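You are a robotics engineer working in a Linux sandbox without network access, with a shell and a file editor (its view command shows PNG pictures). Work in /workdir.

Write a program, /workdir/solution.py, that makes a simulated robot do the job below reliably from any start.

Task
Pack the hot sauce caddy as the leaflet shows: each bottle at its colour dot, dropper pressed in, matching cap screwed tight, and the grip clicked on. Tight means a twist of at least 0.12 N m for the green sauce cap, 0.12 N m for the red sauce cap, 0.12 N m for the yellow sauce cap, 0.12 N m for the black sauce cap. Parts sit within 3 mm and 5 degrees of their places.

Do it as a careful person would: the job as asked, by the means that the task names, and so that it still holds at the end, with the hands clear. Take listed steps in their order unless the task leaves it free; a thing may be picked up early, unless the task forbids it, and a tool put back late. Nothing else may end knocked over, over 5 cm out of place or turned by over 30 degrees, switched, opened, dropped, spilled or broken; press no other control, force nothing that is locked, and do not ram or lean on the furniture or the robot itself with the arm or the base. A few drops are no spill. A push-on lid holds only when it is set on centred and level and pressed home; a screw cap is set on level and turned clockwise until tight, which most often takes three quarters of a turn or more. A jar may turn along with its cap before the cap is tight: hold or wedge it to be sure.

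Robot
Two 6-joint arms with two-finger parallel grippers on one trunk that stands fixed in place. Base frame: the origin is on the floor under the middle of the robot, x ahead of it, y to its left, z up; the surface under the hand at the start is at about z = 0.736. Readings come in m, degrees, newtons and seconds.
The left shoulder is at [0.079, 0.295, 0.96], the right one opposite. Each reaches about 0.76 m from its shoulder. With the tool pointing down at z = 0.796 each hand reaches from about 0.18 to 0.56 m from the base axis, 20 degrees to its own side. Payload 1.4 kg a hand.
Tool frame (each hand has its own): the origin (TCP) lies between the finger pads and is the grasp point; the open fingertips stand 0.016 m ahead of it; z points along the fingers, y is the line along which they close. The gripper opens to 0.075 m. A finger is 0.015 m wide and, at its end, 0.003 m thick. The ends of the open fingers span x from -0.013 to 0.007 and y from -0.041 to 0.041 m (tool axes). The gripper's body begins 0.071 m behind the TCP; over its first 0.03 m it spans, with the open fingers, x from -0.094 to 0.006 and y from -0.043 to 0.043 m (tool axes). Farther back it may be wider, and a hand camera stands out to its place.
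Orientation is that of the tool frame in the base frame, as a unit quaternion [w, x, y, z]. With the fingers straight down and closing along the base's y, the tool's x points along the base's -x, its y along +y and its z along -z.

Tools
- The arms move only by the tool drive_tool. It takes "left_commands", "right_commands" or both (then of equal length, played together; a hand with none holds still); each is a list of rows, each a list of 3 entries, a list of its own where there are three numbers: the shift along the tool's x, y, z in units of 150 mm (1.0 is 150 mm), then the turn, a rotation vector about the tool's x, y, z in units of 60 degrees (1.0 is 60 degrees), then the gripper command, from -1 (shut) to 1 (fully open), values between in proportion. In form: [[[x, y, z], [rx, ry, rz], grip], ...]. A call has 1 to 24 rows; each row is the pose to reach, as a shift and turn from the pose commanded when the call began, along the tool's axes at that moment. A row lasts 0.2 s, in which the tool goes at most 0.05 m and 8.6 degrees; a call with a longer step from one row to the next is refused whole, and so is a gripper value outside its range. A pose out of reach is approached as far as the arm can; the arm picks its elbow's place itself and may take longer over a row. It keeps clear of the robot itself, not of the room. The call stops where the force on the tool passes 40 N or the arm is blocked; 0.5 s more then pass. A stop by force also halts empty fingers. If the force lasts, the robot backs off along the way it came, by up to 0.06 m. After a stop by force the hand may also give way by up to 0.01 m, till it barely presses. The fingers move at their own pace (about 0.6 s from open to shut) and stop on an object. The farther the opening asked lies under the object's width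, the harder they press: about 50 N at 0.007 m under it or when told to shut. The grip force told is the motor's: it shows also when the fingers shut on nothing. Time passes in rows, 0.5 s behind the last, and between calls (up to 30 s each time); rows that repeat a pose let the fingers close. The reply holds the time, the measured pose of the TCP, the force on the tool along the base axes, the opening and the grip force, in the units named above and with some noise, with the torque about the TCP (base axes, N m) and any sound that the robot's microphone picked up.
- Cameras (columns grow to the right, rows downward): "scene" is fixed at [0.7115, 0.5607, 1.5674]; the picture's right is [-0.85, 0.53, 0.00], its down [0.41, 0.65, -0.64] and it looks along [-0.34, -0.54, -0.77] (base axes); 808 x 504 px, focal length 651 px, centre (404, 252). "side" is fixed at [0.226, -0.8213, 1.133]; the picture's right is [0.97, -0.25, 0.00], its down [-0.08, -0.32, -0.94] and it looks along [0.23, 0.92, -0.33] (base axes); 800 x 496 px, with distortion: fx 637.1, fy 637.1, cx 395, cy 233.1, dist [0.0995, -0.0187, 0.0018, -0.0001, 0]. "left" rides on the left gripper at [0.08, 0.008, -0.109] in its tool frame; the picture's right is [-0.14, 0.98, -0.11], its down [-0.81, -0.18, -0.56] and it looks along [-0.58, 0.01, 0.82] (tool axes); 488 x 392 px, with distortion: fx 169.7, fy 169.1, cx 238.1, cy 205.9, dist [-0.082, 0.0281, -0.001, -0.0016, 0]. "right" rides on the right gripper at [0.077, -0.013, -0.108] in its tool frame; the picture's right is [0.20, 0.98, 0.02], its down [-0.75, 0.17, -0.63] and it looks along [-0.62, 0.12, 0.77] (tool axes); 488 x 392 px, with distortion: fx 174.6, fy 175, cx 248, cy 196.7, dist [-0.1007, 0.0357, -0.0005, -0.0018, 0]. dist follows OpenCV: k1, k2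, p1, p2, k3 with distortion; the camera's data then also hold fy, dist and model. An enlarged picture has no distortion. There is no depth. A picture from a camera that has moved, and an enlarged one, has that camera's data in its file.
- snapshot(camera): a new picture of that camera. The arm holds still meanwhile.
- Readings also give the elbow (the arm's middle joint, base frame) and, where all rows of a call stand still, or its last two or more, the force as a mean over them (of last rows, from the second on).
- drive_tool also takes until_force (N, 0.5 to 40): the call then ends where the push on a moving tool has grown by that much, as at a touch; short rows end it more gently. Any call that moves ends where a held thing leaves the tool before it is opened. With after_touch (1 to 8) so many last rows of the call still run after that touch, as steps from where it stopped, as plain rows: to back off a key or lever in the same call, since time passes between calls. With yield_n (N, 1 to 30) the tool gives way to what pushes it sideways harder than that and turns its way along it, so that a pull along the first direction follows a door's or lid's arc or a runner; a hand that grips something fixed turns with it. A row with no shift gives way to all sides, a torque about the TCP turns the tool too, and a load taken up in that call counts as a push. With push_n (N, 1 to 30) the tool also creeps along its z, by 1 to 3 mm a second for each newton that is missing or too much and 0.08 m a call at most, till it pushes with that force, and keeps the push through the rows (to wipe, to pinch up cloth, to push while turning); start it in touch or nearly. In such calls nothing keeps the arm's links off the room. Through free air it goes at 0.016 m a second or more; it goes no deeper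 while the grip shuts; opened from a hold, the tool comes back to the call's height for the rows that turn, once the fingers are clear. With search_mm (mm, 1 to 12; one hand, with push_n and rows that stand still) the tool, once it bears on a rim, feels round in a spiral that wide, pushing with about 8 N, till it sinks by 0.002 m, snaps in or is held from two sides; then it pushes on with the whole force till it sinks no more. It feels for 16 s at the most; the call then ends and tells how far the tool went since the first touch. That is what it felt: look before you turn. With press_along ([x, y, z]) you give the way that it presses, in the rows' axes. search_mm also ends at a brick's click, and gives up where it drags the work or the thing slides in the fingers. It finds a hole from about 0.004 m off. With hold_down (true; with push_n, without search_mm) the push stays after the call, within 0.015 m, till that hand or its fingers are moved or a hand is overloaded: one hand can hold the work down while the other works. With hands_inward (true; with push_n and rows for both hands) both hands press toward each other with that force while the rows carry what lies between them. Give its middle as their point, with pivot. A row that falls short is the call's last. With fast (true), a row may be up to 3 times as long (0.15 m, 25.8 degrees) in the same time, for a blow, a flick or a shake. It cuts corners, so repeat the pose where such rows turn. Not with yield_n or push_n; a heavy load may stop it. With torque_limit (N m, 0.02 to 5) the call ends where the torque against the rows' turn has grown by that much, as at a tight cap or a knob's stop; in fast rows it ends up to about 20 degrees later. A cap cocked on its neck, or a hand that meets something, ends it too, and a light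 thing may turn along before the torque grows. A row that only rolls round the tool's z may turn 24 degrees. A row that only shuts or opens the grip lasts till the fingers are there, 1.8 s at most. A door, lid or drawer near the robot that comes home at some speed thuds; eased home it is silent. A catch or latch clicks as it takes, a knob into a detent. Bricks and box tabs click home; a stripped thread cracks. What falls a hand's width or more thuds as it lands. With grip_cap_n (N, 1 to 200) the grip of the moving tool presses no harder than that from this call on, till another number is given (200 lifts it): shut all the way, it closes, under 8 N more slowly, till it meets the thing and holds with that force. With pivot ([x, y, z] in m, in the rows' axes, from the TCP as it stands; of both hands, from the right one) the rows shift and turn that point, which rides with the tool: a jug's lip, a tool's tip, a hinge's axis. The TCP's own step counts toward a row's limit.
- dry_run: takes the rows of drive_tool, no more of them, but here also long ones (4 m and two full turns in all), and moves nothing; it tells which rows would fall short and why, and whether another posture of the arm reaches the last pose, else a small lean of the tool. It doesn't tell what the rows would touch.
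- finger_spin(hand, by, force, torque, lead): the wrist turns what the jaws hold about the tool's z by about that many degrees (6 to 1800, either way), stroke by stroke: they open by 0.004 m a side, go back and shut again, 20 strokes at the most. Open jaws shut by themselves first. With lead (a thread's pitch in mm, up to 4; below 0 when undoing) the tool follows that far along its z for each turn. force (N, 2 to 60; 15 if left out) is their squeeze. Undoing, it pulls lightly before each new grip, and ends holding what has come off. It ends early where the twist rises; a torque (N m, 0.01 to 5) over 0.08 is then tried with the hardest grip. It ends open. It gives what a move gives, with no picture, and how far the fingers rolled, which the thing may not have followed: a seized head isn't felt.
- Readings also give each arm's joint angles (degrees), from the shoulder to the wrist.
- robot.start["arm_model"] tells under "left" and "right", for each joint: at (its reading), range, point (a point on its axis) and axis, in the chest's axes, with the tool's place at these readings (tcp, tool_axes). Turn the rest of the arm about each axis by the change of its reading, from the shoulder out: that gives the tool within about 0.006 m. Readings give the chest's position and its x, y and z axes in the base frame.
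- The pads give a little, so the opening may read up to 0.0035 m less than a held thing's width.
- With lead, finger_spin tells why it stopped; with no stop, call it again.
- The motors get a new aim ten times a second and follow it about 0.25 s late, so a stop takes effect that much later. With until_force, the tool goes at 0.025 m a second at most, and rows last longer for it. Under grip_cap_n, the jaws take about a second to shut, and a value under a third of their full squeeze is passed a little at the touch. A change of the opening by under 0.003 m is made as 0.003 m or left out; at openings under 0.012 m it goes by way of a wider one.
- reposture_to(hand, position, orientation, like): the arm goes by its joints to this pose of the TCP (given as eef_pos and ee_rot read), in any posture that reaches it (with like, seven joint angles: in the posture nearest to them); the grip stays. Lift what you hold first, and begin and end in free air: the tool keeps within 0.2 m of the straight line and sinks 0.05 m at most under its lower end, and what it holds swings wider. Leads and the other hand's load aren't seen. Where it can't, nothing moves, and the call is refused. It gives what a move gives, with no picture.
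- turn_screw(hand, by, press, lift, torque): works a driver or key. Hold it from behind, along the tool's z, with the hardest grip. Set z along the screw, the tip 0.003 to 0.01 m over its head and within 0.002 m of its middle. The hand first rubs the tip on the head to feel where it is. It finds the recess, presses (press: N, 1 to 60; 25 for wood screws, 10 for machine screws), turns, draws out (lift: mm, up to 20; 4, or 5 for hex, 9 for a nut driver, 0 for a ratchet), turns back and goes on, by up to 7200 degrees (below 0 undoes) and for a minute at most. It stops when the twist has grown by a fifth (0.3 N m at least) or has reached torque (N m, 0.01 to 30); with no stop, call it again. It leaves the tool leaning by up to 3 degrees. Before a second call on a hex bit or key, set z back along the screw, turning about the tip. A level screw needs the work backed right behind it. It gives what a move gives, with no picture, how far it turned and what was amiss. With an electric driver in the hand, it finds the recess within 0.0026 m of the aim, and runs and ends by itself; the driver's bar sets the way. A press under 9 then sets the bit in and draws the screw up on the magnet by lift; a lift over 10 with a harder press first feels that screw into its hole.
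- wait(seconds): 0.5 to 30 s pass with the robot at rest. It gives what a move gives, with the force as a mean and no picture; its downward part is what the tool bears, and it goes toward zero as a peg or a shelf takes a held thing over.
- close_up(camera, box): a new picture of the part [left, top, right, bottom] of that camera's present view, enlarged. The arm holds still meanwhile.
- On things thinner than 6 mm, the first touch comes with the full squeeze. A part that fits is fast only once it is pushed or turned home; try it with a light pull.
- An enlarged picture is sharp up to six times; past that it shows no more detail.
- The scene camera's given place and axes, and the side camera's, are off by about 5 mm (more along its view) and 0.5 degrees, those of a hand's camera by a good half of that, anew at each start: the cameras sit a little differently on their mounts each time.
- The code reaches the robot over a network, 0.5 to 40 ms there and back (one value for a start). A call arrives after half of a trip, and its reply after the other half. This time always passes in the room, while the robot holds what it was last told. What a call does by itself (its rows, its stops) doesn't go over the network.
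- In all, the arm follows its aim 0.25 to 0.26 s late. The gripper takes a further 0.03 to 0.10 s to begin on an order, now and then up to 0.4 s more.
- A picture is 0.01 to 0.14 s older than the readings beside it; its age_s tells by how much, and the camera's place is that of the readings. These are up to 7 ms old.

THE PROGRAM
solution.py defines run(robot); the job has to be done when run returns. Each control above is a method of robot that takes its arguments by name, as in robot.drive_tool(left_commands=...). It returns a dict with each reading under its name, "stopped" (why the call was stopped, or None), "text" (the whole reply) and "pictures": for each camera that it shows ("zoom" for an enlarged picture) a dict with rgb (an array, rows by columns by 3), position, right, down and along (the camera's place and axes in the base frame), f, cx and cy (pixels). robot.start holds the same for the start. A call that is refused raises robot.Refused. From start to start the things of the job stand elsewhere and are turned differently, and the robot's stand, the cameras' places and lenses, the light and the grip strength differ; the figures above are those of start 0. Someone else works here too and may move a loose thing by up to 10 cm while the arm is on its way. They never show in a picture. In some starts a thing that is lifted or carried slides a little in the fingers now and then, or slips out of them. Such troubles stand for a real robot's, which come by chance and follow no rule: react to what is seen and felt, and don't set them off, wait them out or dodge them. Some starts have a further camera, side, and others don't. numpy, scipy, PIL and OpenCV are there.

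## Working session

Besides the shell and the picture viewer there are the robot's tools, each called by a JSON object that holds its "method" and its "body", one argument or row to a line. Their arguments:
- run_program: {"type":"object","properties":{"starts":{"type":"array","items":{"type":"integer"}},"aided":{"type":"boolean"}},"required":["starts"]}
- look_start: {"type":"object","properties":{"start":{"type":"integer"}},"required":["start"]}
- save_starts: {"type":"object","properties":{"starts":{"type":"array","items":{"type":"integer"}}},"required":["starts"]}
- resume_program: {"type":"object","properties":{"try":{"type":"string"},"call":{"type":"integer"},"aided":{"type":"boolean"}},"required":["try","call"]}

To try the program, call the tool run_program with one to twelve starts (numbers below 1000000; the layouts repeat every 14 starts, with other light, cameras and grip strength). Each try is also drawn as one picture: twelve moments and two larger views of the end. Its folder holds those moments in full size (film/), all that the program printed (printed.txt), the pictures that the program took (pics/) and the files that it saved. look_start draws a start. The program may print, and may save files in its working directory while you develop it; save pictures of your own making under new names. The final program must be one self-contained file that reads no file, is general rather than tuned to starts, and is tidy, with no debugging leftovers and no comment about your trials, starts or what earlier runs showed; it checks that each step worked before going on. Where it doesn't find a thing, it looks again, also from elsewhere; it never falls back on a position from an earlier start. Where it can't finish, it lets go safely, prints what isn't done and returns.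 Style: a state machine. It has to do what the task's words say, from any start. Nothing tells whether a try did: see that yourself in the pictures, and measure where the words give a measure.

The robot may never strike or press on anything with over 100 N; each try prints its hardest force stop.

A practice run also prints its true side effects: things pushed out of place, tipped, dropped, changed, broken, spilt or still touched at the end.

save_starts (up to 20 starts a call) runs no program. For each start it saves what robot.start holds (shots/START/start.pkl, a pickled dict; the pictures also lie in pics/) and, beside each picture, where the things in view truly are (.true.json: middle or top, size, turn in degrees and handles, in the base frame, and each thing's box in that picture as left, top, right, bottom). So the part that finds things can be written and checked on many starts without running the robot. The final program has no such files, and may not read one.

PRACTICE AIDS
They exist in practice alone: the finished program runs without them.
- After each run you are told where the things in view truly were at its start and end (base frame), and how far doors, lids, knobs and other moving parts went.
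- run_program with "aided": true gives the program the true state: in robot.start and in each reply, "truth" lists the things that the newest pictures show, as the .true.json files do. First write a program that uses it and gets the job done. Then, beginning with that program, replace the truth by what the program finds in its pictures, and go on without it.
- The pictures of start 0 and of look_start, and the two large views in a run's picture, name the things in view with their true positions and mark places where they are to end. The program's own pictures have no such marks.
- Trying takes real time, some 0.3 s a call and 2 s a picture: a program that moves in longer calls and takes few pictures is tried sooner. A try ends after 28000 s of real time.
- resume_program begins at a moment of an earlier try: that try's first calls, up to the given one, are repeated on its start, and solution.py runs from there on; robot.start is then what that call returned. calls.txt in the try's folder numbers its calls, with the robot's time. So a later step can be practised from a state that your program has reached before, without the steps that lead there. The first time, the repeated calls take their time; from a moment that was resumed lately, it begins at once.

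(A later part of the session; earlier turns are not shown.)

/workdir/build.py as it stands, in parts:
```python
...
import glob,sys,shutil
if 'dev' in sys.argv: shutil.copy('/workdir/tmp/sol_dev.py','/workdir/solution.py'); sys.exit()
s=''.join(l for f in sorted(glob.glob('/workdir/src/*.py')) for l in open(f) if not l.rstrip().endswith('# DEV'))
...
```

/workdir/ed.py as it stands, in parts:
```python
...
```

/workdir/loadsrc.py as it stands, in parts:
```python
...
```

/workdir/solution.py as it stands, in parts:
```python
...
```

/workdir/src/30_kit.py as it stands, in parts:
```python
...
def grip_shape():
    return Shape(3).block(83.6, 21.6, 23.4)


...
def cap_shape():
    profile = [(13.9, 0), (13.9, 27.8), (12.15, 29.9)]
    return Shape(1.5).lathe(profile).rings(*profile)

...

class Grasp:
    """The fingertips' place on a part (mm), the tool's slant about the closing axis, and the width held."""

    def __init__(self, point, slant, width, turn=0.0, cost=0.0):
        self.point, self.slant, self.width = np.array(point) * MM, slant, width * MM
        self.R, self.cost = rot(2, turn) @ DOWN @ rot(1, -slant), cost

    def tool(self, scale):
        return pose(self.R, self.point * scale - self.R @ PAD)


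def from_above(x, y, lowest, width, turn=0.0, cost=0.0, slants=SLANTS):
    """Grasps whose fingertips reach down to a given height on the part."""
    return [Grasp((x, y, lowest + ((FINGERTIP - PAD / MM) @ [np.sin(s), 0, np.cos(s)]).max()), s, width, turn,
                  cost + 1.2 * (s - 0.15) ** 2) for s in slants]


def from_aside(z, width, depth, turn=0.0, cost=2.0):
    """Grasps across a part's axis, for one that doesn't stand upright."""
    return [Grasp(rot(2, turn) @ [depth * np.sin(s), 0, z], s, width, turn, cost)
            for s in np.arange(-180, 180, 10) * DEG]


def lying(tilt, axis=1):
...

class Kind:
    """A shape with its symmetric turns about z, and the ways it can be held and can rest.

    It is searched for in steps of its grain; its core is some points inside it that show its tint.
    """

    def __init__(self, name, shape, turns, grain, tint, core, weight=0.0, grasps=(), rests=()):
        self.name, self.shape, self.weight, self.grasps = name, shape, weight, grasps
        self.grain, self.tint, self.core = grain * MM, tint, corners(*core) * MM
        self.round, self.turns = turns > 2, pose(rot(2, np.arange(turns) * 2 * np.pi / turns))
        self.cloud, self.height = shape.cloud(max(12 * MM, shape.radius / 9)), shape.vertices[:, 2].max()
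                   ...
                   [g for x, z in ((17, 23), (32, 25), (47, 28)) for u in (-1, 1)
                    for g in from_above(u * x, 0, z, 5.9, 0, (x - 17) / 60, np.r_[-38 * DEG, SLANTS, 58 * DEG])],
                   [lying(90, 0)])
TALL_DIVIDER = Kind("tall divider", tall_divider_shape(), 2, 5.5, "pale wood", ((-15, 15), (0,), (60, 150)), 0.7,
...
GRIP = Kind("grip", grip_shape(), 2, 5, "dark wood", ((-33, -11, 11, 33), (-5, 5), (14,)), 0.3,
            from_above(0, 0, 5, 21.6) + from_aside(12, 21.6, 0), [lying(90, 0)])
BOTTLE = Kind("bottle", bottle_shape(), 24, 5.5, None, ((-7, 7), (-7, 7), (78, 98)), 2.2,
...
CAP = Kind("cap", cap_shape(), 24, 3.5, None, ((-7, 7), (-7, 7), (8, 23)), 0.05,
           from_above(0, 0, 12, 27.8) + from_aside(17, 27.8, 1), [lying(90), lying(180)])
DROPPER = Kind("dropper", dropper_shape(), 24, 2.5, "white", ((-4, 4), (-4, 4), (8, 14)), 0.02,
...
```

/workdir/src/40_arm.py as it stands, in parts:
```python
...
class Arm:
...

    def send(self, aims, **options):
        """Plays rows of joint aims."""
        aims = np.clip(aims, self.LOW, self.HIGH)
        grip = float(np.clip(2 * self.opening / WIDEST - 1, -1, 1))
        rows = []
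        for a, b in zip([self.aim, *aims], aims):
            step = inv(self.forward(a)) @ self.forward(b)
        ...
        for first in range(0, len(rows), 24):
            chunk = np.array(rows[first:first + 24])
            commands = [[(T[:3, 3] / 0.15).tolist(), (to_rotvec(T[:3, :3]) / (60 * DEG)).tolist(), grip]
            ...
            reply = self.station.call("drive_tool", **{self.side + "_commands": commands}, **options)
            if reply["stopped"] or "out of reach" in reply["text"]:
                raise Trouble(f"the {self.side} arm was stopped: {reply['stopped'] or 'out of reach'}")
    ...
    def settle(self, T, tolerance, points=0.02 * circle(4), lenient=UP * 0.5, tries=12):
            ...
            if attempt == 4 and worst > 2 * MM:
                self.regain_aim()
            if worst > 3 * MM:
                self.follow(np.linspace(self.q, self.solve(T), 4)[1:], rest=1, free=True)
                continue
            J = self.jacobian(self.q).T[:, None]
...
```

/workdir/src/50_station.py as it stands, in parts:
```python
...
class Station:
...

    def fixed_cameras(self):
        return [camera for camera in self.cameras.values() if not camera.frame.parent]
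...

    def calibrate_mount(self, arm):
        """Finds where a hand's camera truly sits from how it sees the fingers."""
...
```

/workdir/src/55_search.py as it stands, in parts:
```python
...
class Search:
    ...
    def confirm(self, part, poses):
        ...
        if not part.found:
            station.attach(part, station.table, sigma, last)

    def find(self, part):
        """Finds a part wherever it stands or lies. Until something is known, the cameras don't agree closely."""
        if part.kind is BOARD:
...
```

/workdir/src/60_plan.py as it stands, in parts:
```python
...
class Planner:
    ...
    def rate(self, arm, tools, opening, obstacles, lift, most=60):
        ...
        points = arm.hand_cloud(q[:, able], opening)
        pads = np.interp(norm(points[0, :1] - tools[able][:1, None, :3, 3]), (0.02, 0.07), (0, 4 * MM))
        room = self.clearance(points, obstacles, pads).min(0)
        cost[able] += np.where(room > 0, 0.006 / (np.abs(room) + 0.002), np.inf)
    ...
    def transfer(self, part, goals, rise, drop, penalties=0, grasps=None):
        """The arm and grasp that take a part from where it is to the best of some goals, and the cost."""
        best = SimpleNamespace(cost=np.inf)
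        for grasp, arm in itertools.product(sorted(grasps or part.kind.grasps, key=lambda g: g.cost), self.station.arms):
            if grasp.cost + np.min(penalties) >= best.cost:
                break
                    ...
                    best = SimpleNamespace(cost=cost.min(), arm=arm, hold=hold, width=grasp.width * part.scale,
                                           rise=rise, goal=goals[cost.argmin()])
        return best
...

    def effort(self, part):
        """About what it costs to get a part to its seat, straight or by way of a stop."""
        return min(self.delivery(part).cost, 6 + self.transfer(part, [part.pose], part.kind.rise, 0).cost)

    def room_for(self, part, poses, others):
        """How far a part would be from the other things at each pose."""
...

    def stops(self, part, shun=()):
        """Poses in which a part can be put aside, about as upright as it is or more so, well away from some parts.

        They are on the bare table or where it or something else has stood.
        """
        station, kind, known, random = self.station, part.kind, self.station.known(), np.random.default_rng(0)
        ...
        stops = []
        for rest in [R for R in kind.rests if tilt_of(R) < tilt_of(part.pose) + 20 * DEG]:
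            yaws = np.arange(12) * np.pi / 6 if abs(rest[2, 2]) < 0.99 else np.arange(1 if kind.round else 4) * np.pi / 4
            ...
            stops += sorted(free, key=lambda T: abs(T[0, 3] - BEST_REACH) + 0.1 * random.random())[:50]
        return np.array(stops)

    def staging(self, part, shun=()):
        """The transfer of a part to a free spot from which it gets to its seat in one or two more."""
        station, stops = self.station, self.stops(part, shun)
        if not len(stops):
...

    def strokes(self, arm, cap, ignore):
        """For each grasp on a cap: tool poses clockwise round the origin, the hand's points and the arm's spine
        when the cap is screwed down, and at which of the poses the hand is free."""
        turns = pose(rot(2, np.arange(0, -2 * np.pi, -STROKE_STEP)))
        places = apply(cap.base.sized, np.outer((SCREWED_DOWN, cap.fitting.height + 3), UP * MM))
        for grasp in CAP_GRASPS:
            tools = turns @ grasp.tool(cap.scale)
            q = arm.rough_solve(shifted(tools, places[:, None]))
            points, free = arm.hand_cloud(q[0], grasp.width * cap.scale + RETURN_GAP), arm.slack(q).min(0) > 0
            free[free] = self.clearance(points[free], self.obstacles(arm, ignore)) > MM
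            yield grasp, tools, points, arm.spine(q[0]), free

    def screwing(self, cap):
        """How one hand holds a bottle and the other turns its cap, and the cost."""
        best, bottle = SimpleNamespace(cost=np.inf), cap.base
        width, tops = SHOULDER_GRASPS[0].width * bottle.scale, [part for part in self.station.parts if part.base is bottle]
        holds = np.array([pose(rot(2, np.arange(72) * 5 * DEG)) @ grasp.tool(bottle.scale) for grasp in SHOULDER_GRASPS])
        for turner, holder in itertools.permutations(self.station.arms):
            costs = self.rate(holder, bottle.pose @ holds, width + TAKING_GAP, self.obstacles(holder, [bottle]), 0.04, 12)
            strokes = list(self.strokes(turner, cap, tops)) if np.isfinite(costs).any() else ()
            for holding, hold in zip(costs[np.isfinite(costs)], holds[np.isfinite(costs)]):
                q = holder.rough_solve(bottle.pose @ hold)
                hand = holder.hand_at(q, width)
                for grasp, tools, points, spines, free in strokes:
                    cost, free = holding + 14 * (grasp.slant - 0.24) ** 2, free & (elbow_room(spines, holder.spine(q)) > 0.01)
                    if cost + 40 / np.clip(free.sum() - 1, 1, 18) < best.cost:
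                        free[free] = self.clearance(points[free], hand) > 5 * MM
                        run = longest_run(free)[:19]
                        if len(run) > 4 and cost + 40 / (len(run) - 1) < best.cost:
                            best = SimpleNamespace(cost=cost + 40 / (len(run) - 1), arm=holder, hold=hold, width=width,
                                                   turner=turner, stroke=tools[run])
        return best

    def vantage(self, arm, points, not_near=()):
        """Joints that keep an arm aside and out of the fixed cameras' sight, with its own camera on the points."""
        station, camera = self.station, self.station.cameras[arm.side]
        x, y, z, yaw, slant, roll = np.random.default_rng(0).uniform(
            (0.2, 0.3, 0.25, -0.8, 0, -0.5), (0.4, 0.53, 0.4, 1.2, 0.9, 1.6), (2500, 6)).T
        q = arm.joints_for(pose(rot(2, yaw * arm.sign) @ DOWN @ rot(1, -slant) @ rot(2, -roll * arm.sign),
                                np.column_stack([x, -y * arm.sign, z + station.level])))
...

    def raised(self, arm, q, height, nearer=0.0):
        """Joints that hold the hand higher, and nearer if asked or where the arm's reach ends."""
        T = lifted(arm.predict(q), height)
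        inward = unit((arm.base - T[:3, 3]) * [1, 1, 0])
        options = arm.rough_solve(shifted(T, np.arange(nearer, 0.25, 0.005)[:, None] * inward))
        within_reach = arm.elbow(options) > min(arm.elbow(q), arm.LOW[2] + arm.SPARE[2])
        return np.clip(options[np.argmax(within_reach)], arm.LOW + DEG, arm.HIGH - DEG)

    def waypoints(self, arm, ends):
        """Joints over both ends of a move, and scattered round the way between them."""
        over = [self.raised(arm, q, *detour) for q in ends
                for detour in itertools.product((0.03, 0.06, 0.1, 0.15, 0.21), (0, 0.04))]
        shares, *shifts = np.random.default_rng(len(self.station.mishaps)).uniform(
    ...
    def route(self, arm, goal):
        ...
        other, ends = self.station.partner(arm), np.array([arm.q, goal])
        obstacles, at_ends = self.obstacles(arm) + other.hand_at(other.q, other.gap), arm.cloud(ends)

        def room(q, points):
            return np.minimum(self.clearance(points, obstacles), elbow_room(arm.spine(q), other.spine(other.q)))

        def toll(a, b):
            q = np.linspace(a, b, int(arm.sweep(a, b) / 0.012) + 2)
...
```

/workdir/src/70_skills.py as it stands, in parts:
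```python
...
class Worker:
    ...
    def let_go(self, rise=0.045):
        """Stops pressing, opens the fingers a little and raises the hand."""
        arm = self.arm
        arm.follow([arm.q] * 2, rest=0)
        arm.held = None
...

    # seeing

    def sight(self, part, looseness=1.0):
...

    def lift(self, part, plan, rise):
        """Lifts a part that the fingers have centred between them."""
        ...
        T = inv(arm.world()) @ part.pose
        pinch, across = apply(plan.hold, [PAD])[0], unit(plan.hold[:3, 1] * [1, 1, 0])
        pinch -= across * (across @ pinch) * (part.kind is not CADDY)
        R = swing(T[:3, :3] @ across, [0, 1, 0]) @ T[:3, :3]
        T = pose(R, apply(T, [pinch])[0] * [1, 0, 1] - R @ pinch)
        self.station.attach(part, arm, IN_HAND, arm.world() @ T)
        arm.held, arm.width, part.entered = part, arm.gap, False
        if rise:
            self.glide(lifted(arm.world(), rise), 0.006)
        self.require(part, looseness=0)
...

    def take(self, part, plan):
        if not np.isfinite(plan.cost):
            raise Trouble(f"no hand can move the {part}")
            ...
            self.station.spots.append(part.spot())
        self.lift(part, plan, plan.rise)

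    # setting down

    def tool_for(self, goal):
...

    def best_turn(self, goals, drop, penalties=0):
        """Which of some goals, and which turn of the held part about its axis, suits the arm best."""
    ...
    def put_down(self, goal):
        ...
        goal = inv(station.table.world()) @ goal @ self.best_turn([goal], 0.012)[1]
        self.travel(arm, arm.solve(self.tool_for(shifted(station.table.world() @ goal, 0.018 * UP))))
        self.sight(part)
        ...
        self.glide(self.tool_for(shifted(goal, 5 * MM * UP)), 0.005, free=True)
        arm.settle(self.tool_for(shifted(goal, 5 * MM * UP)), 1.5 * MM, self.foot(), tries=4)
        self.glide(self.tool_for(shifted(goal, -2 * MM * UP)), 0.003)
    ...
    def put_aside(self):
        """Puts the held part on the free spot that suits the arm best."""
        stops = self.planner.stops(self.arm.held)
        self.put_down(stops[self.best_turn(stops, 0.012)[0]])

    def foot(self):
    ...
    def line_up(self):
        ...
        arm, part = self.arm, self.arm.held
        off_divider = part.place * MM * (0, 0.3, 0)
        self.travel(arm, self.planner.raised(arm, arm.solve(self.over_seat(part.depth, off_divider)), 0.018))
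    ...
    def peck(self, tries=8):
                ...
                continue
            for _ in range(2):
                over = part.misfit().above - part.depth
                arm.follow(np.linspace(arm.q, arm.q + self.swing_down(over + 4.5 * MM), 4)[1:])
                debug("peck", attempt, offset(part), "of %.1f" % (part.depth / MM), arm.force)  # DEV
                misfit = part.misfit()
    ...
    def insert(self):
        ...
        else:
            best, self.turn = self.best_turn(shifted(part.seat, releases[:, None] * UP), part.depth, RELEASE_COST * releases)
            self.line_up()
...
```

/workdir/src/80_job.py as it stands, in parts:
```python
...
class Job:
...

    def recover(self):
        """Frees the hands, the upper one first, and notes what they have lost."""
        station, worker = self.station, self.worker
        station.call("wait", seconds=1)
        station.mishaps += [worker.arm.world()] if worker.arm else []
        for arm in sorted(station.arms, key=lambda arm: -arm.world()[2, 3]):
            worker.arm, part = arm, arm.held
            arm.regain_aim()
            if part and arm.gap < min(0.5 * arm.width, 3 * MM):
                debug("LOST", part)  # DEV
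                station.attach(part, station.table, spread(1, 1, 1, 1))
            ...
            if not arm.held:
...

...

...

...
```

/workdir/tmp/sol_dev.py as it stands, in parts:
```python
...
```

```bash
cd /workdir && cp -r src tmp/src_ctx8 && cat > tmp/e6.py <<'EOF'
import sys; sys.path.insert(0,'/workdir')
from ed import *
# ---- kit
sub('30_',"    return Shape(3).block(83.6, 21.6, 23.4)","    return Shape(3).block(83.6, 21.6, 23.4)")
sub('30_',"return Shape(1.5).lathe(profile).rings(*profile)","return Shape(1.5).lathe(profile).rings(*profile, (11.5, 0))")
between('30_','class Grasp:','def from_aside','''class Grasp:
    """The fingertips' place on a part (mm), the tool's slant about the closing axis, and the width held."""

    def __init__(self, point, slant, width, turn=0.0, cost=0.0, rest=np.eye(3)):
        self.point, self.slant, self.width = rest.T @ point * MM, slant, width * MM
        self.R, self.cost = rest.T @ rot(2, turn) @ DOWN @ rot(1, -slant), cost

    def tool(self, scale):
        return pose(self.R, self.point * scale - self.R @ PAD)


def from_above(x, y, lowest, width, turn=0.0, cost=0.0, slants=SLANTS, rest=np.eye(3)):
    """Grasps whose fingertips reach down to a given height on the part, as it is turned when it rests."""
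    return [Grasp((x, y, lowest + ((FINGERTIP - PAD / MM) @ [np.sin(s), 0, np.cos(s)]).max()), s, width, turn,
                  cost + 1.2 * (s - 0.15) ** 2, rest) for s in slants]


def fallen(x, y, lowest, width, tilt):
    """Grasps on either half of a part that has fallen over, which leave the other half to the other hand."""
    return [grasp for u in (-1, 1) for grasp in from_above(u * x, y, lowest, width, 0, 2, SLANTS[2:-1], lying(tilt, 0))]


''')
between('30_','class Kind:','        self.grain, self.tint','''class Kind:
    """A shape with its symmetric turns about z, and the ways it can be held and can rest.

    It is searched for in steps of its grain; its core is some points inside it that show its tint.
    If it is hollow, its mouth is some points in the opening and some on the rim round it.
    """

    def __init__(self, name, shape, turns, grain, tint, core, weight=0.0, grasps=(), rests=(), mouth=()):
        self.name, self.shape, self.weight, self.grasps, self.mouth = name, shape, weight, grasps, mouth
''')
sub('30_',"np.r_[-38 * DEG, SLANTS, 58 * DEG])],\n                   [lying(90, 0)])","np.r_[-38 * DEG, SLANTS, 58 * DEG])]\n                   + fallen(16, -22.8, -2, 45.6, 90), [lying(90, 0)])")
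sub('30_',"from_above(0, 0, 5, 21.6) + from_aside(12, 21.6, 0), [lying(90, 0)])","""from_above(0, 0, 5, 21.6) + fallen(31, -11.7, -4, 23.4, 90) + fallen(31, 0, -14, 21.6, 180),
            [lying(90, 0), lying(180, 0)], [corners(range(-20, 21, 5), y, (0,)) for y in ((0,), (-7, 7))])""")
sub('30_',"from_aside(17, 27.8, 1), [lying(90), lying(180)])","from_aside(17, 27.8, 1), [lying(90), lying(180)],\n           [8 * circle(12), 12.7 * circle(24)])")
# ---- arm
sub('40_','''    def send(self, aims, **options):
        """Plays rows of joint aims."""
        aims = np.clip(aims, self.LOW, self.HIGH)
        grip = float(np.clip(2 * self.opening / WIDEST - 1, -1, 1))
        rows = []
''','''    def commands(self, aims):
        """Joint aims as the argument that the robot takes."""
        grip = float(np.clip(2 * self.opening / WIDEST - 1, -1, 1))
        return {self.side + "_commands": [[(T[:3, 3] / 0.15).tolist(), (to_rotvec(T[:3, :3]) / (60 * DEG)).tolist(), grip]
                                          for T in inv(self.forward(self.aim)) @ self.forward(np.array(aims))]}

    def send(self, aims, **options):
        """Plays rows of joint aims."""
        aims, rows = np.clip(aims, self.LOW, self.HIGH), []
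''')
between('40_',"            chunk = np.array(rows[first","            if reply[\"stopped\"] or","""            chunk = rows[first:first + 24]
            reply = self.station.call("drive_tool", **self.commands(chunk), **options)
""")
sub('40_',"""                self.regain_aim()
            if worst > 3 * MM:""","""                self.regain_aim()
            if attempt == 6 and worst > 5 * MM:
                raise Trouble(f"something holds the {self.side} hand back")
            if worst > 3 * MM:""")
# ---- station
sub('50_','''    def fixed_cameras(self):''','''    def allows(self, arm, q, path):
        """Whether the robot lets an arm stand at joints while the other goes along a path, with some room to spare."""
        other, path = self.partner(arm), np.add(path, 1.5 * DEG * np.eye(6)[0])
        way = [*np.linspace(other.aim, path[0] * [0, 1, 1, 1, 1, 1], 5)[1:], *path]
        stay = [*np.linspace(arm.aim, q, 5)[1:], *[q] * len(path)]
        return "the other" not in self.robot.dry_run(**arm.commands(stay), **other.commands(way))["text"]

    def fixed_cameras(self):''')
sub('50_','''    def calibrate_mount(''','''    def find_mouth(self, part):
        """Of the poses in which a hollow part has much the same outline, takes the one where its mouth looks darkest.

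        A mouth that no camera faces counts as a little darker than its rim.
        """
        views, middle, darkness = self.photograph(part, []), pose(p=part.shape.centre * part.scale), []
        flips = pose(rot(0, np.arange(0, 360, 180 if part.kind.round else 90) * DEG))
        poses = part.pose @ middle @ flips @ inv(middle)
        for T in poses:
            shades = [[self.colours(apply(T, points * MM * part.scale), [view], part).max(1) for points in part.kind.mouth]
                      for view in views if unit(view.eye - T[:3, 3]) @ T[:3, 2] < -0.35]
            ratios = [(np.median(rim) + 10) / (np.median(inner) + 10) for inner, rim in shades if len(inner) * len(rim) > 40]
            darkness.append(np.mean(ratios or [1.25]))
            debug("mouth", part, "tilt %.0f" % (tilt_of(T) / DEG), *("%.2f" % r for r in ratios))  # DEV
        part.frame.T = inv(part.frame.parent.world()) @ poses[np.argmax(darkness)]

    def calibrate_mount(''')
sub('55_','''            station.attach(part, station.table, sigma, last)
''','''            station.attach(part, station.table, sigma, last)
        elif part.kind.mouth:
            station.find_mouth(part)
''')
# ---- planner
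sub('60_',"rise=rise, goal=goals[cost.argmin()])","rise=rise, goal=inv(self.station.table.world()) @ goals[cost.argmin()])")
sub('60_','''to the best of some goals, and the cost."""''','''to the best of some goals, and the cost.

        The goal is given in the table's frame.
        """''')
sub('60_','''    def effort(self, part):
        """About what it costs to get a part to its seat, straight or by way of a stop."""
        return min(self.delivery(part).cost, 6 + self.transfer(part, [part.pose], part.kind.rise, 0).cost)
''','''    def pickup(self, part):
        """The easiest way just to take a part."""
        return self.transfer(part, [part.pose], part.kind.rise, 0)

    def effort(self, part):
        """About what it costs to get a part to its seat, straight or by a detour."""
        return min(self.delivery(part).cost, 6 + self.pickup(part).cost)

    def leaving(self, arm, goals, drop):
        """The cost of setting an arm's load down as it is held: at each goal, in each of its turns."""
        tools = np.reshape(goals, (-1, 1, 4, 4)) @ arm.held.kind.turns @ inv(arm.held.frame.local())
        return self.rate(arm, tools, arm.gap + LEAVING_GAP, self.obstacles(arm), drop, 60 // (len(goals) + 1) + 3)

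    def seating(self, arm):
        """The cost of letting an arm's load go in its seat: at each height, in each of its turns."""
        part, heights = arm.held, arm.held.releases[:, None]
        return self.leaving(arm, shifted(part.seat, heights * UP), part.depth) + RELEASE_COST * heights

    def handover(self, giver):
        """Where an arm offers its load to the other, how that one takes it so as to get it to its seat, and the cost."""
        station, part, taker, best = self.station, giver.held, self.station.partner(giver), SimpleNamespace(cost=np.inf)
        x, y, z, lean, slant, roll = np.random.default_rng(0).uniform(
            (0.32, -0.18, 0.12, -1.5, -0.3, -1.6), (0.52, 0.18, 0.36, 0, 1.2, 1.6), (3000, 6)).T
        offers = pose(rot(0, -lean * giver.sign) @ DOWN @ rot(1, -slant) @ rot(2, roll),
                      np.column_stack([x, y, z + station.level]))
        offering = self.rate(giver, offers, giver.gap + LEAVING_GAP, self.obstacles(giver), 0.045, 1000)
        offering[self.room_for(part, offers @ part.frame.local(), station.known()) < 0.025] = np.inf
        offers, offering = offers[np.isfinite(offering)], offering[np.isfinite(offering)]
        heights = np.arange(4)[:, None] * 0.015
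        for grasp in part.kind.grasps:
            opening = grasp.width * part.scale + TAKING_GAP
            seating = grasp.cost + self.holds(taker, part, grasp, [part.seat], LEAVING_GAP, part.depth + 0.004)[0][0]
            points = apply(inv(taker.predict(taker.q)), taker.hand_cloud(taker.q, opening))
            for hold in part.kind.turns @ grasp.tool(part.scale) if seating < best.cost else ():
                tools = offers @ part.frame.local() @ hold
                costs = seating + offering + self.rate(taker, tools, opening, self.obstacles(taker, [part]), 0.045, 20)
                offer, tool = offers[costs.argmin()], tools[costs.argmin()]
                passes = np.vstack([lifted(tool, heights), offer @ inv(lifted(offer, heights)) @ tool])
                q = giver.rough_solve(offer)
                room = self.clearance(apply(passes, points), giver.hand_at(q, giver.gap + LEAVING_GAP)).min()
                cost = costs.min() + 0.03 / room if room > 5 * MM else np.inf
                if cost < best.cost and station.allows(giver, q, [taker.rough_solve(tool)]):
                    best = SimpleNamespace(cost=cost, offer=q, arm=taker, hold=hold, width=grasp.width * part.scale)
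        return best
''')
sub('60_','''    def stops(self, part, shun=()):
        """Poses in which a part can be put aside, about as upright as it is or more so, well away from some parts.
''','''    def stops(self, part, most_tilt=np.inf, shun=()):
        """Poses in which a part can be put aside, well away from some parts.
''')
sub('60_',"if tilt_of(R) < tilt_of(part.pose) + 20 * DEG]:","if tilt_of(R) < most_tilt]:")
sub('60_',"self.stops(part, shun)","self.stops(part, tilt_of(part.pose) + 20 * DEG, shun)")
sub('60_',"        return np.array(stops)","        return np.reshape(stops, (-1, 4, 4))")
between('60_','    def strokes(','    def vantage(','''    def strokes(self, arm, cap, ignore):
        """For each grasp on a cap, with more and with less room to spare: its cost, tool poses clockwise round the
        origin, the joints and the hand's points when the cap is screwed down, and at which poses the hand is free."""
        turns = pose(rot(2, np.arange(0, -2 * np.pi, -STROKE_STEP)))
        places = apply(cap.base.sized, np.outer((SCREWED_DOWN, cap.fitting.height + 3), UP * MM))
        for grasp in CAP_GRASPS:
            tools = turns @ grasp.tool(cap.scale)
            q = arm.rough_solve(shifted(tools, places[:, None]))
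            points, able = arm.hand_cloud(q[0], grasp.width * cap.scale + RETURN_GAP), arm.slack(q).min(0) > 0
            room = np.zeros(len(tools))
            room[able] = self.clearance(points[able], self.obstacles(arm, ignore))
            for margin, risk in ((3 * MM, 0), (MM, 2.5)):
                yield 14 * (grasp.slant - 0.24) ** 2 + risk, tools, q[0], points, room > margin

    def screwing(self, cap):
        """How one hand holds a bottle and the other turns its cap, and the cost."""
        station, best, bottle = self.station, SimpleNamespace(cost=np.inf), cap.base
        width, tops = SHOULDER_GRASPS[0].width * bottle.scale, [part for part in station.parts if part.base is bottle]
        holds = np.array([pose(rot(2, np.arange(72) * 5 * DEG)) @ grasp.tool(bottle.scale) for grasp in SHOULDER_GRASPS])
        for turner, holder in itertools.permutations(station.arms):
            costs = self.rate(holder, bottle.pose @ holds, width + TAKING_GAP, self.obstacles(holder, [bottle]), 0.04, 12)
            strokes = list(self.strokes(turner, cap, tops)) if np.isfinite(costs).any() else ()
            for holding, hold in zip(costs[np.isfinite(costs)], holds[np.isfinite(costs)]):
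                q = holder.rough_solve(bottle.pose @ hold)
                hand = holder.hand_at(q, width)
                for turning, tools, path, points, free in strokes:
                    room = elbow_room(turner.spine(path), holder.spine(q))
                    free = free & (room > -0.04)
                    if holding + turning + 40 / np.clip(free.sum() - 1, 1, 18) >= best.cost:
                        continue
                    free[free] = self.clearance(points[free], hand) > 5 * MM
                    for run in (longest_run(flags)[:19] for flags in (free, free & (room > 0.02))):
                        cost = holding + turning + 40 / (len(run) - 1) - 40 * room[run].min(initial=0.04) + 1.6
                        if len(run) > 4 and cost < best.cost and station.allows(holder, q, path[run]):
                            best = SimpleNamespace(cost=cost, arm=holder, hold=hold, width=width,
                                                   turner=turner, stroke=tools[run])
        return best

''')
sub('60_',"40 / (len(run) - 1) - 40 * room[run].min(initial=0.04) + 1.6","40 / max(len(run) - 1, 1) + 40 * np.max(0.04 - room[run], initial=0)")
between('60_','    def raised(','    def waypoints(','''    def raised(self, arm, q, height, nearer=0.0):
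        """Joints that hold the hand higher, and nearer if asked. Where the arm's reach ends, it leans, then comes nearer."""
        T, steps = lifted(arm.predict(q), height) @ pose(p=PAD), np.arange(60)[:, None]
        inward = unit((arm.base - T[:3, 3]) * [1, 1, 0])
        leans = to_matrix(np.minimum(steps, 12) * DEG * np.cross(UP, inward))
        shifts = (nearer + 0.005 * np.maximum(steps - 12, 0)) * inward
        options = arm.rough_solve(pose(leans @ T[:3, :3], T[:3, 3] + shifts) @ pose(p=-PAD))
        able = arm.elbow(options) > min(arm.elbow(q), arm.LOW[2] + arm.SPARE[2])
        able[:12] &= options[:12, 3] < arm.HIGH[3] - DEG
        return np.clip(options[np.argmax(able)], arm.LOW + DEG, arm.HIGH - DEG)

''')
sub('60_','''        obstacles, at_ends = self.obstacles(arm) + other.hand_at(other.q, other.gap), arm.cloud(ends)

        def room(q, points):
            return np.minimum(self.clearance(points, obstacles), elbow_room(arm.spine(q), other.spine(other.q)))
''','''        obstacles, at_ends = self.obstacles(arm) + other.hand_at(other.q, other.gap), arm.cloud(ends)
        crowded = min(elbow_room(arm.spine(ends), other.spine(other.q)).min() - 0.01, 0)

        def room(q, points):
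            return np.minimum(self.clearance(points, obstacles), elbow_room(arm.spine(q), other.spine(other.q)) - crowded)
''')
# ---- skills
sub('70_','''        pinch, across = apply(plan.hold, [PAD])[0], unit(plan.hold[:3, 1] * [1, 1, 0])
        pinch -= across * (across @ pinch) * (part.kind is not CADDY)
        R = swing(T[:3, :3] @ across, [0, 1, 0]) @ T[:3, :3]
''','''        pinch, R = apply(plan.hold, [PAD])[0], swing(T[:3, :3] @ plan.hold[:3, 1], [0, 1, 0]) @ T[:3, :3]
''')
sub('70_','''    # setting down
''','''    def hand_over(self):
        """Passes the held part to the other hand, if that can get it to its seat; tells whether it did."""
        giver, part = self.arm, self.arm.held
        plan = self.planner.handover(giver)
        debug("hand over", part, "%.1f" % plan.cost)  # DEV
        if not np.isfinite(plan.cost):
            return False
        self.travel(giver, plan.offer)
        self.arm = plan.arm
        self.require(part)
        self.grasp(part, plan)
        self.hold(part, plan)
        self.arm = giver
        self.let_go()
        self.engage(plan.arm)
        self.require(part, looseness=0)
        return True

    # setting down
''')
between('70_','    def lift(self','        arm = self.arm\n        T = inv','''    def hold(self, part, plan):
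        """Notes that the fingers have centred a part between them."""
''')
between('70_','''        if rise:
            self.glide(lifted(arm.world(), rise)''','\n    def take(','')
sub('70_','''        self.lift(part, plan, plan.rise)
''','''        self.hold(part, plan)
        T = part.frame.T  # DEV
        self.glide(lifted(self.arm.world(), plan.rise), 0.006)
        self.require(part, looseness=0)
        debug("held", versus(self.station, part), to_rotvec(part.frame.T[:3, :3] @ T[:3, :3].T) / DEG, (part.frame.T - T)[:3, 3] / MM)  # DEV
''')
between('70_','    def best_turn(','        self.travel(arm, arm.solve(self.tool_for(shifted(station.table','''    def cheapest(self, costs):
        """Which goal, and which turn of the held part about its axis, has the least of some costs."""
        if not np.isfinite(costs).any():
            raise Trouble(f"the {self.arm.held} can't be set down as it is held")
        best = costs.min(1).argmin()
        return best, self.arm.held.kind.turns[costs[best].argmin()]

    def put_down(self, goal):
        """Sets the held part down at a pose in the table's frame."""
        station, arm, part = self.station, self.arm, self.arm.held
        goal = goal @ self.cheapest(self.planner.leaving(arm, [station.table.world() @ goal], 0.012))[1]
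''')
sub('70_','''        self.put_down(stops[self.best_turn(stops, 0.012)[0]])
''','''        best, _ = self.cheapest(self.planner.leaving(self.arm, stops, 0.012) - 4 * stops[:, 2:3, 2])
        self.put_down(inv(self.station.table.world()) @ stops[best])
''')
sub('70_','that suits the arm best."""\n        stops','that suits the arm best, upright if it can."""\n        stops')
sub('70_',"self.best_turn(shifted(part.seat, releases[:, None] * UP), part.depth, RELEASE_COST * releases)","self.cheapest(self.planner.seating(arm))")
sub('70_',"off_divider = part.place * MM","off_divider = (part.place + part.base.place) * MM")
sub('70_','''            for _ in range(2):
                over = part.misfit().above - part.depth
                arm.follow(np.linspace(arm.q, arm.q + self.swing_down(over + 4.5 * MM), 4)[1:])
''','''            for dip in (4.5 * MM, 5.5 * MM):
                over = max(part.misfit().above - part.depth, 0)
                arm.follow(np.linspace(arm.q, arm.q + self.swing_down(over + dip), 4)[1:])
''')
# ---- job
between('80_','    def recover(self):','    def give_up(','''    def recover(self):
        """Backs the hands off, the upper one first, and notes what they have lost."""
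        station, worker = self.station, self.worker
        station.call("wait", seconds=1)
        station.mishaps += [arm.world() for arm in station.arms]
        for arm in sorted(station.arms, key=lambda arm: -arm.world()[2, 3]):
            worker.arm, part = arm, arm.held
            arm.regain_aim()
            if part and arm.gap < min(0.5 * arm.width, 3 * MM):
                debug("LOST", part)  # DEV
                station.attach(part, station.table, spread(1, 1, 1, 1))
                part.found, arm.held = False, None
            if arm.held:
                worker.draw_back()
            else:
                worker.let_go()
                if station.caddy.found:
                    worker.stand_aside(arm)
        worker.arm = None
        return State.CADDY if any(arm.held for arm in station.arms) and worker.sight(station.caddy) else State.SURVEY

''')
sub('70_','''    # seeing
''','''    def draw_back(self):
        """Lifts the held part out of its seat or off what it touches, and looks which way round it is."""
        arm, part = self.arm, self.arm.held
        if part.base and part.in_seat():
            self.glide(shifted(arm.world(), (part.depth - part.misfit().above) * UP), 0.005)
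        arm.follow(np.linspace(arm.q, self.planner.raised(arm, arm.q, 0.02), 4)[1:])
        if part.kind.mouth and self.sight(part):
            self.station.find_mouth(part)

    # seeing
''')
between('80_','    def fetch(self, part):','    def make_way(','''    def fetch(self, part):
        """Takes a part so that it can go to its seat, or else makes that easier; tells which."""
        worker, planner = self.worker, self.planner
        if not any(arm.held for arm in self.station.arms):
            direct = planner.delivery(part)
            if direct.cost > 4 and self.make_way(part):
                return False
            staged = planner.staging(part) if direct.cost > 7 and not part.entered and part.kind.parks else direct
            plan = min(direct, staged, key=lambda plan: plan.cost)
            debug("fetch", part, "direct %.1f plan %.1f" % (direct.cost, plan.cost), *((plan.arm.side, plan.hold[:3, 3] / MM, "slant %.0f" % (180 - tilt_of(plan.hold) / DEG), "goal", plan.goal[:3, 3] / MM, "%.0f" % (tilt_of(plan.goal) / DEG)) if np.isfinite(plan.cost) else ()))  # DEV
            worker.take(part, plan if np.isfinite(plan.cost) else planner.pickup(part))
            if plan is not direct:
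                worker.put_down(plan.goal)
                return False
        worker.engage(next(arm for arm in self.station.arms if arm.held))
        afresh = self.tries[part] % 4 == 0 and part.kind.parks
        if worker.arm.held is part and not afresh:
            if part.in_seat() or np.isfinite(planner.seating(worker.arm)).any() or not part.kind.round and worker.hand_over():
                return True
        worker.put_aside()
        return False

''')
sub('80_',"part.kind.parks","part.kind is not TALL_DIVIDER",0)
EOF
python tmp/e6.py && python build.py keep && grep -n "best_turn\|\.lift(" src/*.py; grep -c "the other" runs/040_start0/res.txt; cut -d' ' -f2- runs/040_start0/res.txt | grep -o "row [0-9]*: [a-z ]*" | sed 's/row [0-9]*: //' | sort | uniq -c; grep -m1 "the other" runs/040_start0/res.txt
```

```text
2539 lines
155
    155 the arm would meet the other arm
8 'right hand would fall short: row 6 (row 6: the arm would meet the other arm; short by 0.014 m and 2.0 degrees; another posture of the arm reaches the last pose)'
```

```bash
cd /workdir && cat > tmp/e7.py <<'EOF'
import sys; sys.path.insert(0,'/workdir')
from ed import *
sub('80_',"""        worker, planner = self.worker, self.planner
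        if not any(arm.held for arm in self.station.arms):
""","""        worker, planner, stands = self.worker, self.planner, part.kind is not TALL_DIVIDER
        again = any(arm.held for arm in self.station.arms)
        if not again:
""")
sub('80_',"not part.entered and part.kind is not TALL_DIVIDER else direct","stands and not part.entered else direct")
sub('80_',"""        afresh = self.tries[part] % 4 == 0 and part.kind is not TALL_DIVIDER
        if worker.arm.held is part and not afresh:
""","""        if worker.arm.held is part and not (again and stands and self.tries[part] % 3 == 0):
""")
sub('tmp/pk.py',"spread(1,0,0,1),b.goal); job.b=b","spread(1,0,0,1),st.table.world()@b.goal); job.b=b; st.allows=lambda *a:True")
EOF
python tmp/e7.py; cat tmp/sc2.py; cat > tmp/ho.py <<'EOF'
import sys; A=sys.argv[1:]; sys.argv=sys.argv[:1]
exec(open('/workdir/tmp/pk.py').read())
rng=np.random.default_rng(1)
for s in map(int,A):
  for what,tilt in(('low',90),('grip',90),('grip',180),('tall',90)):
    job,st,P=prepared(s); p=getattr(st,what); z=spread(1,1,1,1)
    for o in {'low':[],'tall':[st.low],'grip':[st.low,st.tall]}[what]: st.attach(o,st.caddy.frame,z,o.seat); o.entered=o.fitted=True
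    for _ in range(3000):
        T=shifted(p.kind.resting(rot(2,rng.uniform(0,6.3))@lying(tilt,0),p.scale,p.shape.centre),[rng.uniform(.33,.6),rng.uniform(-.3,.3),st.level+rng.choice([0,.0102*p.scale])])
        r=P.room_for(p,T[None],st.known())[0]
        if r>0 and P.room_for(p,T[None],[k for k in st.known() if k.kind.grasps])[0]>.01: break
    st.attach(p,st.table,z,T); t0=time.time(); d=P.delivery(p); g=P.staging(p) if what!='tall' else d; k=P.pickup(p); out=''
    if np.isfinite(k.cost):
        a=k.arm; fake_read(a,a.solve(p.pose@k.hold),k.width); job.worker.arm=a; job.worker.hold(p,k); t1=time.time(); h=P.handover(a)
        out='HO %.1f %.0fs '%(h.cost,time.time()-t1)+(str(np.int32(a.predict(h.offer)[:3,3]/MM))+str(np.int32(h.offer/DEG))+str(np.int32(h.arm.rough_solve(a.predict(h.offer)@p.frame.local()@h.hold)/DEG))+str(np.int32(h.hold[:3,3]/MM)) if np.isfinite(h.cost) else '')
    print(s,what,tilt,np.int32(p.centre/MM),'direct %.1f staged %.1f pick %.1f'%(d.cost,g.cost,k.cost),out,'%.0fs'%(time.time()-t0))
EOF
python tmp/ho.py 0 1 2
```

```text
import sys; A=sys.argv[1:]; sys.argv=sys.argv[:1]
exec(open('/workdir/tmp/pk.py').read())
f=sorted(glob.glob('/workdir/runs/032_start9/ck/*'))[-2]
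job,state=restore(SimpleNamespace(),f); st=job.station; P=job.planner
def build(x,y,yaw,scale):
    st.estimator.size=scale; z=np.zeros(6)
    st.caddy.frame.place(st.table,pose(rot(2,yaw*DEG),(x,y,0)),z)
    for b,c in zip(st.bottles,CELLS): b.place[:2]=np.multiply(c,(DOT_X,DOT_Y))
    for c in st.caps: c.place[2]=SCREWED_DOWN
    for p in [st.low,st.tall,*st.bottles,*st.droppers,*st.caps]: st.attach(p,p.base.frame,z,p.seat); p.found=p.entered=p.fitted=True
    for p in st.boards+[st.grip]: p.found=False
if __name__=='__main__' and not A:
  G=[Grasp((d*np.sign(s),0,109),s*DEG,28.5) for d in(2,) for s in (-92,-84,-76,-68,-60,-52,68,76,84,90,96)]+[Grasp((d*np.sign(s),0,72),s*DEG,43) for d in(2,) for s in (-84,-76,-68,-60)]
  for x,y,yaw,scale in ((.389,.054,0,1.057),(.39,0,0,1),(.39,0,0,.93),(.43,0,0,1.05),(.39,0,20,1.05),(.35,0,0,1.05)):
    build(x,y,yaw,scale); print(x,y,yaw,scale)
    for cap,cell in zip(st.caps,CELLS):
        out=[]
        for g in G:
            SHOULDER_GRASPS[:]=[g]; p=P.screwing(cap); out.append('%s%2d'%(p.turner.side[0],5*len(p.stroke)-5) if p else ' - ')
        print('  ',cell,*out,flush=True)
0 low 90 [591   9 741] direct inf staged inf pick inf  4s
0 grip 90 [539  67 748] direct inf staged inf pick 6.2 HO inf 0s  2s
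0 grip 180 [ 537 -172  759] direct inf staged inf pick 4.0 HO inf 0s  3s
0 tall 90 [589  23 750] direct inf staged inf pick 7.9 HO inf 1s  1s
1 low 90 [512  42 754] direct inf staged inf pick 6.0 HO inf 1s  4s
1 grip 90 [ 336 -229  761] direct inf staged inf pick 2.9 HO inf 0s  2s
1 grip 180 [ 352 -170  752] direct inf staged inf pick 3.4 HO inf 0s  3s
1 tall 90 [585 -90 754] direct 7.0 staged 7.0 pick 7.0 HO inf 1s  1s
2 low 90 [590 -25 751] direct inf staged inf pick inf  4s
2 grip 90 [505  50 758] direct inf staged inf pick inf  2s
2 grip 180 [ 499 -181  769] direct inf staged inf pick 3.0 HO inf 0s  3s
2 tall 90 [ 534 -112  761] direct inf staged inf pick 7.1 HO inf 1s  1s
```

```bash
cd /workdir && sed -i 's|^                cost = costs.min() + 0.03 / room if room > 5 \* MM else np.inf|&\n                print(len(offers), np.int32(hold[:3,3]/MM), seating, costs.min(), room)  # TMP|' src/60_plan.py && python tmp/ho.py 1 | head -50; sed -i '/# TMP/d' src/60_plan.py
```

```text
1 low 90 [591   9 744] direct inf staged inf pick inf  3s
859 [-1  0 20] 0.8005392940386026 inf -0.0029449568277648552
859 [ 1  0 20] 0.8005392940386026 inf -0.002857527003838789
859 [-2  0 20] 0.6072253285500465 inf -0.0036869719421347407
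859 [ 2  0 20] 0.6072253285500465 inf -0.0029344985705983062
859 [-4  0 19] 0.7349563146396765 inf -0.0055792441028482825
859 [ 4  0 19] 0.7349563146396765 inf -0.003059090984127766
859 [-5  0 19] 0.9087604274003456 inf -0.005813070566011325
859 [ 5  0 19] 0.9087604274003456 inf -0.0021862269360081177
859 [-6  0 18] 1.1160038703224209 5.6317194464580576 -0.0037237489405441797
859 [ 6  0 18] 1.1160038703224209 inf -0.0030390917710137466
859 [-7  0 17] 1.3841839272045893 3.821369420873423 -0.003647412873487698
859 [ 7  0 17] 1.3841839272045893 inf -0.0024320638537293406
1 grip 90 [331  87 751] direct inf staged inf pick 8.0 HO inf 0s  2s
789 [-1  0 20] 0.8005392940386026 inf -0.006554729364007094
789 [ 1  0 20] 0.8005392940386026 inf -0.007041217711530823
789 [-2  0 20] 0.6072253285500465 inf -0.005847209190357928
789 [ 2  0 20] 0.6072253285500465 inf -0.007041234235162175
789 [-4  0 19] 0.7349563146396765 inf -0.005442065288797217
789 [ 4  0 19] 0.7349563146396765 inf -0.00704127102165758
789 [-5  0 19] 0.9087604274003456 inf -0.005415365883089457
789 [ 5  0 19] 0.9087604274003456 2.332257113757781 -0.0014450099549520906
789 [-6  0 18] 1.1160038703224209 inf -0.006162574174849907
789 [ 6  0 18] 1.1160038703224209 2.272671168761579 -0.0014780420856990834
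789 [-7  0 17] 1.3841839272045893 inf -0.007041295566236949
789 [ 7  0 17] 1.3841839272045893 2.408021616615023 -0.0015051633080422357
1 grip 180 [ 436 -296  762] direct inf staged inf pick 3.5 HO inf 0s  3s
1 tall 90 [557 -65 744] direct inf staged inf pick inf  0s
```

```bash
cd /workdir && cp -r src tmp/src_handover && cat > tmp/e8.py <<'EOF'
import sys; sys.path.insert(0,'/workdir')
from ed import *
between('60_','    def handover(','    def room_for(','')
between('70_','    def hand_over(','    # setting down','')
sub('60_','''    def pickup(self, part):
        """The easiest way just to take a part."""
        return self.transfer(part, [part.pose], part.kind.rise, 0)

''','')
sub('60_',"6 + self.pickup(part).cost","6 + self.transfer(part, [part.pose], part.kind.rise, 0).cost")
sub('60_',"for R in kind.rests if tilt_of(R) < most_tilt]","for R in kind.rests[kind is TALL_DIVIDER:] if tilt_of(R) < most_tilt]")
sub('60_',"where it or something else has stood.\n","where it or something else has stood. The tall divider is never stood up.\n")
between('30_','def fallen(','def from_aside','''def edgewise(xs, height, lowest):
    """Grasps across the height of a part that lies on its side."""
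    return [grasp for x in xs for turn in (0, np.pi)
            for grasp in from_above(x, -height / 2, lowest, height, turn, 2, SLANTS[1:], lying(90, 0))]


''')
sub('30_',"fallen(16, -22.8, -2, 45.6, 90), [lying(90, 0)])","edgewise((-18, 18), 45.6, -2), [lying(90, 0), lying(90)])")
sub('30_',"fallen(31, -11.7, -4, 23.4, 90) + fallen(31, 0, -14, 21.6, 180),\n            [lying(90, 0), lying(180, 0)], [","from_aside(12, 21.6, 0) + edgewise((0,), 23.4, -6),\n            [lying(90, 0), lying(90), lying(180)], [")
between('80_','    def fetch(self, part):','    def make_way(','''    def fetch(self, part):
        """Takes a part so that it can go to its seat, or else makes that easier; tells which."""
        worker, planner = self.worker, self.planner
        for arm in self.station.arms:
            if arm.held:
                worker.engage(arm)
                afresh = self.tries[part] % 3 == 0 and part.kind is not TALL_DIVIDER
                if arm.held is part and not afresh and np.isfinite(planner.seating(arm)).any():
                    return True
                worker.put_aside()
        direct = planner.delivery(part)
        if direct.cost > 4 and self.make_way(part):
            return False
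        plan = direct if direct.cost < 7 or part.entered else min(direct, planner.staging(part), key=lambda p: p.cost)
        debug("fetch", part, "direct %.1f plan %.1f" % (direct.cost, plan.cost), *((plan.arm.side, plan.hold[:3, 3] / MM, "slant %.0f" % (180 - tilt_of(plan.hold) / DEG), "goal", plan.goal[:3, 3] / MM, plan.goal[2, :3]) if np.isfinite(plan.cost) else ()))  # DEV
        worker.take(part, plan)
        if plan is not direct:
            worker.put_down(plan.goal)
        return plan is direct

''')
sub('70_',"5 * MM * UP)), 1.5 * MM, self.foot(), tries=4)","5 * MM * UP)), MM, self.foot(), tries=6)")
EOF
python tmp/e8.py; cat > tmp/ho.py <<'EOF'
import sys; A=sys.argv[1:]; sys.argv=sys.argv[:1]
exec(open('/workdir/tmp/pk.py').read())
for s in map(int,A):
  rng=np.random.default_rng(s)
  for what,tilt in(('low',90),('low',90),('grip',90),('grip',180),('tall',90)):
    job,st,P=prepared(s); p=getattr(st,what); z=spread(1,1,1,1)
    for o in {'low':[],'tall':[st.low],'grip':[st.low,st.tall]}[what]: st.attach(o,st.caddy.frame,z,o.seat); o.entered=o.fitted=True
    if what=='grip':
        for o in st.bottles+st.caps+st.droppers: o.found=False
    for _ in range(3000):
        c=p.centre+(st.caddy.centre-p.centre)*rng.uniform(.2,1)+rng.normal(0,.05,3)
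        T=shifted(p.kind.resting(rot(2,rng.uniform(0,6.3))@lying(tilt,0),p.scale,p.shape.centre),[*c[:2],st.level+rng.choice([0,.0102*p.scale])])
        if P.room_for(p,T[None],st.known())[0]>0 and (T[2,3]<st.level+.005 or P.room_for(p,T[None],st.boards)[0]<.001): break
    st.attach(p,st.table,z,T); t0=time.time(); out=[]; c=np.int32(p.centre/MM)
    for k in range(4):
        d=P.delivery(p); g=d if d.cost<7 else min(d,P.staging(p),key=lambda x:x.cost)
        if np.isinf(g.cost): out.append('FAIL effort %.1f'%P.effort(p)); break
        out.append('%.1f %s'%(g.cost,'seat' if g is d else np.int32(np.round(g.goal[2,:3]))))
        if g is d: break
        st.attach(p,st.table,z,st.table.world()@g.goal)
    print(s,what,tilt,c,*out,'%.0fs'%(time.time()-t0),flush=True)
EOF
(python tmp/ho.py 0 1 2 > tmp/o1.txt &  python tmp/ho.py 3 4 5 > tmp/o2.txt; wait; cat tmp/o1.txt tmp/o2.txt)
```

```text
0 low 90 [572 -95 750] FAIL effort inf 6s
0 low 90 [475 -55 741] FAIL effort inf 6s
0 grip 90 [ 438 -115  758] 11.4 [-1  0  0] 3.8 seat 4s
0 grip 180 [543 -96 759] 14.8 [-1  0  0] 7.5 [-1  0  0] 2.3 seat 8s
0 tall 90 [564 -55 750] FAIL effort inf 1s
1 low 90 [504 -66 744] FAIL effort inf 5s
1 low 90 [ 384 -139  744] FAIL effort inf 6s
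1 grip 90 [ 450 -109  761] 17.5 [0 1 0] 10.9 [-1  0  0] 3.2 seat 6s
1 grip 180 [ 467 -118  762] 15.6 [ 0  0 -1] 9.3 [-1  0  0] 2.2 seat 8s
1 tall 90 [ 603 -113  754] FAIL effort inf 1s
2 low 90 [ 469 -160  761] FAIL effort inf 6s
2 low 90 [ 412 -115  761] FAIL effort 9.5 6s
2 grip 90 [ 453 -209  768] FAIL effort inf 3s
2 grip 180 [ 520 -151  769] 10.6 [-1  0  0] 3.8 seat 4s
2 tall 90 [ 475 -135  761] FAIL effort inf 1s
3 low 90 [523 -95 748] FAIL effort inf 6s
3 low 90 [509  76 738] FAIL effort inf 6s
3 grip 90 [513 -48 755] 15.7 [-1  0  0] 7.0 [-1  0  0] 2.3 seat 6s
3 grip 180 [414 -61 756] FAIL effort inf 4s
3 tall 90 [529  60 738] FAIL effort inf 1s
4 low 90 [ 464 -203  754] FAIL effort inf 5s
4 low 90 [ 492 -145  754] FAIL effort inf 5s
4 grip 90 [ 401 -158  763] 10.5 [-1  0  0] 3.4 seat 3s
4 grip 180 [ 409 -142  764] 17.3 [-1  0  0] 7.7 [-1  0  0] 2.6 seat 6s
4 tall 90 [ 513 -116  754] FAIL effort 13.4 1s
5 low 90 [455 -91 763] FAIL effort inf 5s
5 low 90 [ 470 -119  763] FAIL effort inf 5s
5 grip 90 [451 -78 771] FAIL effort inf 3s
5 grip 180 [ 371 -103  772] FAIL effort inf 3s
5 tall 90 [534 -55 763] FAIL effort inf 1s
```

```bash
cd /workdir && python - <<'EOF'
from ed import *
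sub('60_',"""        pads = np.interp(norm(points[0, :1] - tools[able][:1, None, :3, 3]), (0.02, 0.07), (0, 4 * MM))
""","""        pads = np.interp(norm(apply(inv(tools[able][:1]), points[0, :1].reshape(-1, 3))[..., ::2]), (0.02, 0.07), (0, 4 * MM))
""")
EOF
sed -n 85,92p src/00_base.py
```

```text
def apply(T, points):
    """Points (n, 3) moved by one pose or by each of several."""
    return np.asarray(points) @ np.swapaxes(T[..., :3, :3], -1, -2) + T[..., None, :3, 3]


def tilt_of(T):
    return np.arccos(np.clip(T[..., 2, 2], -1, 1))
```

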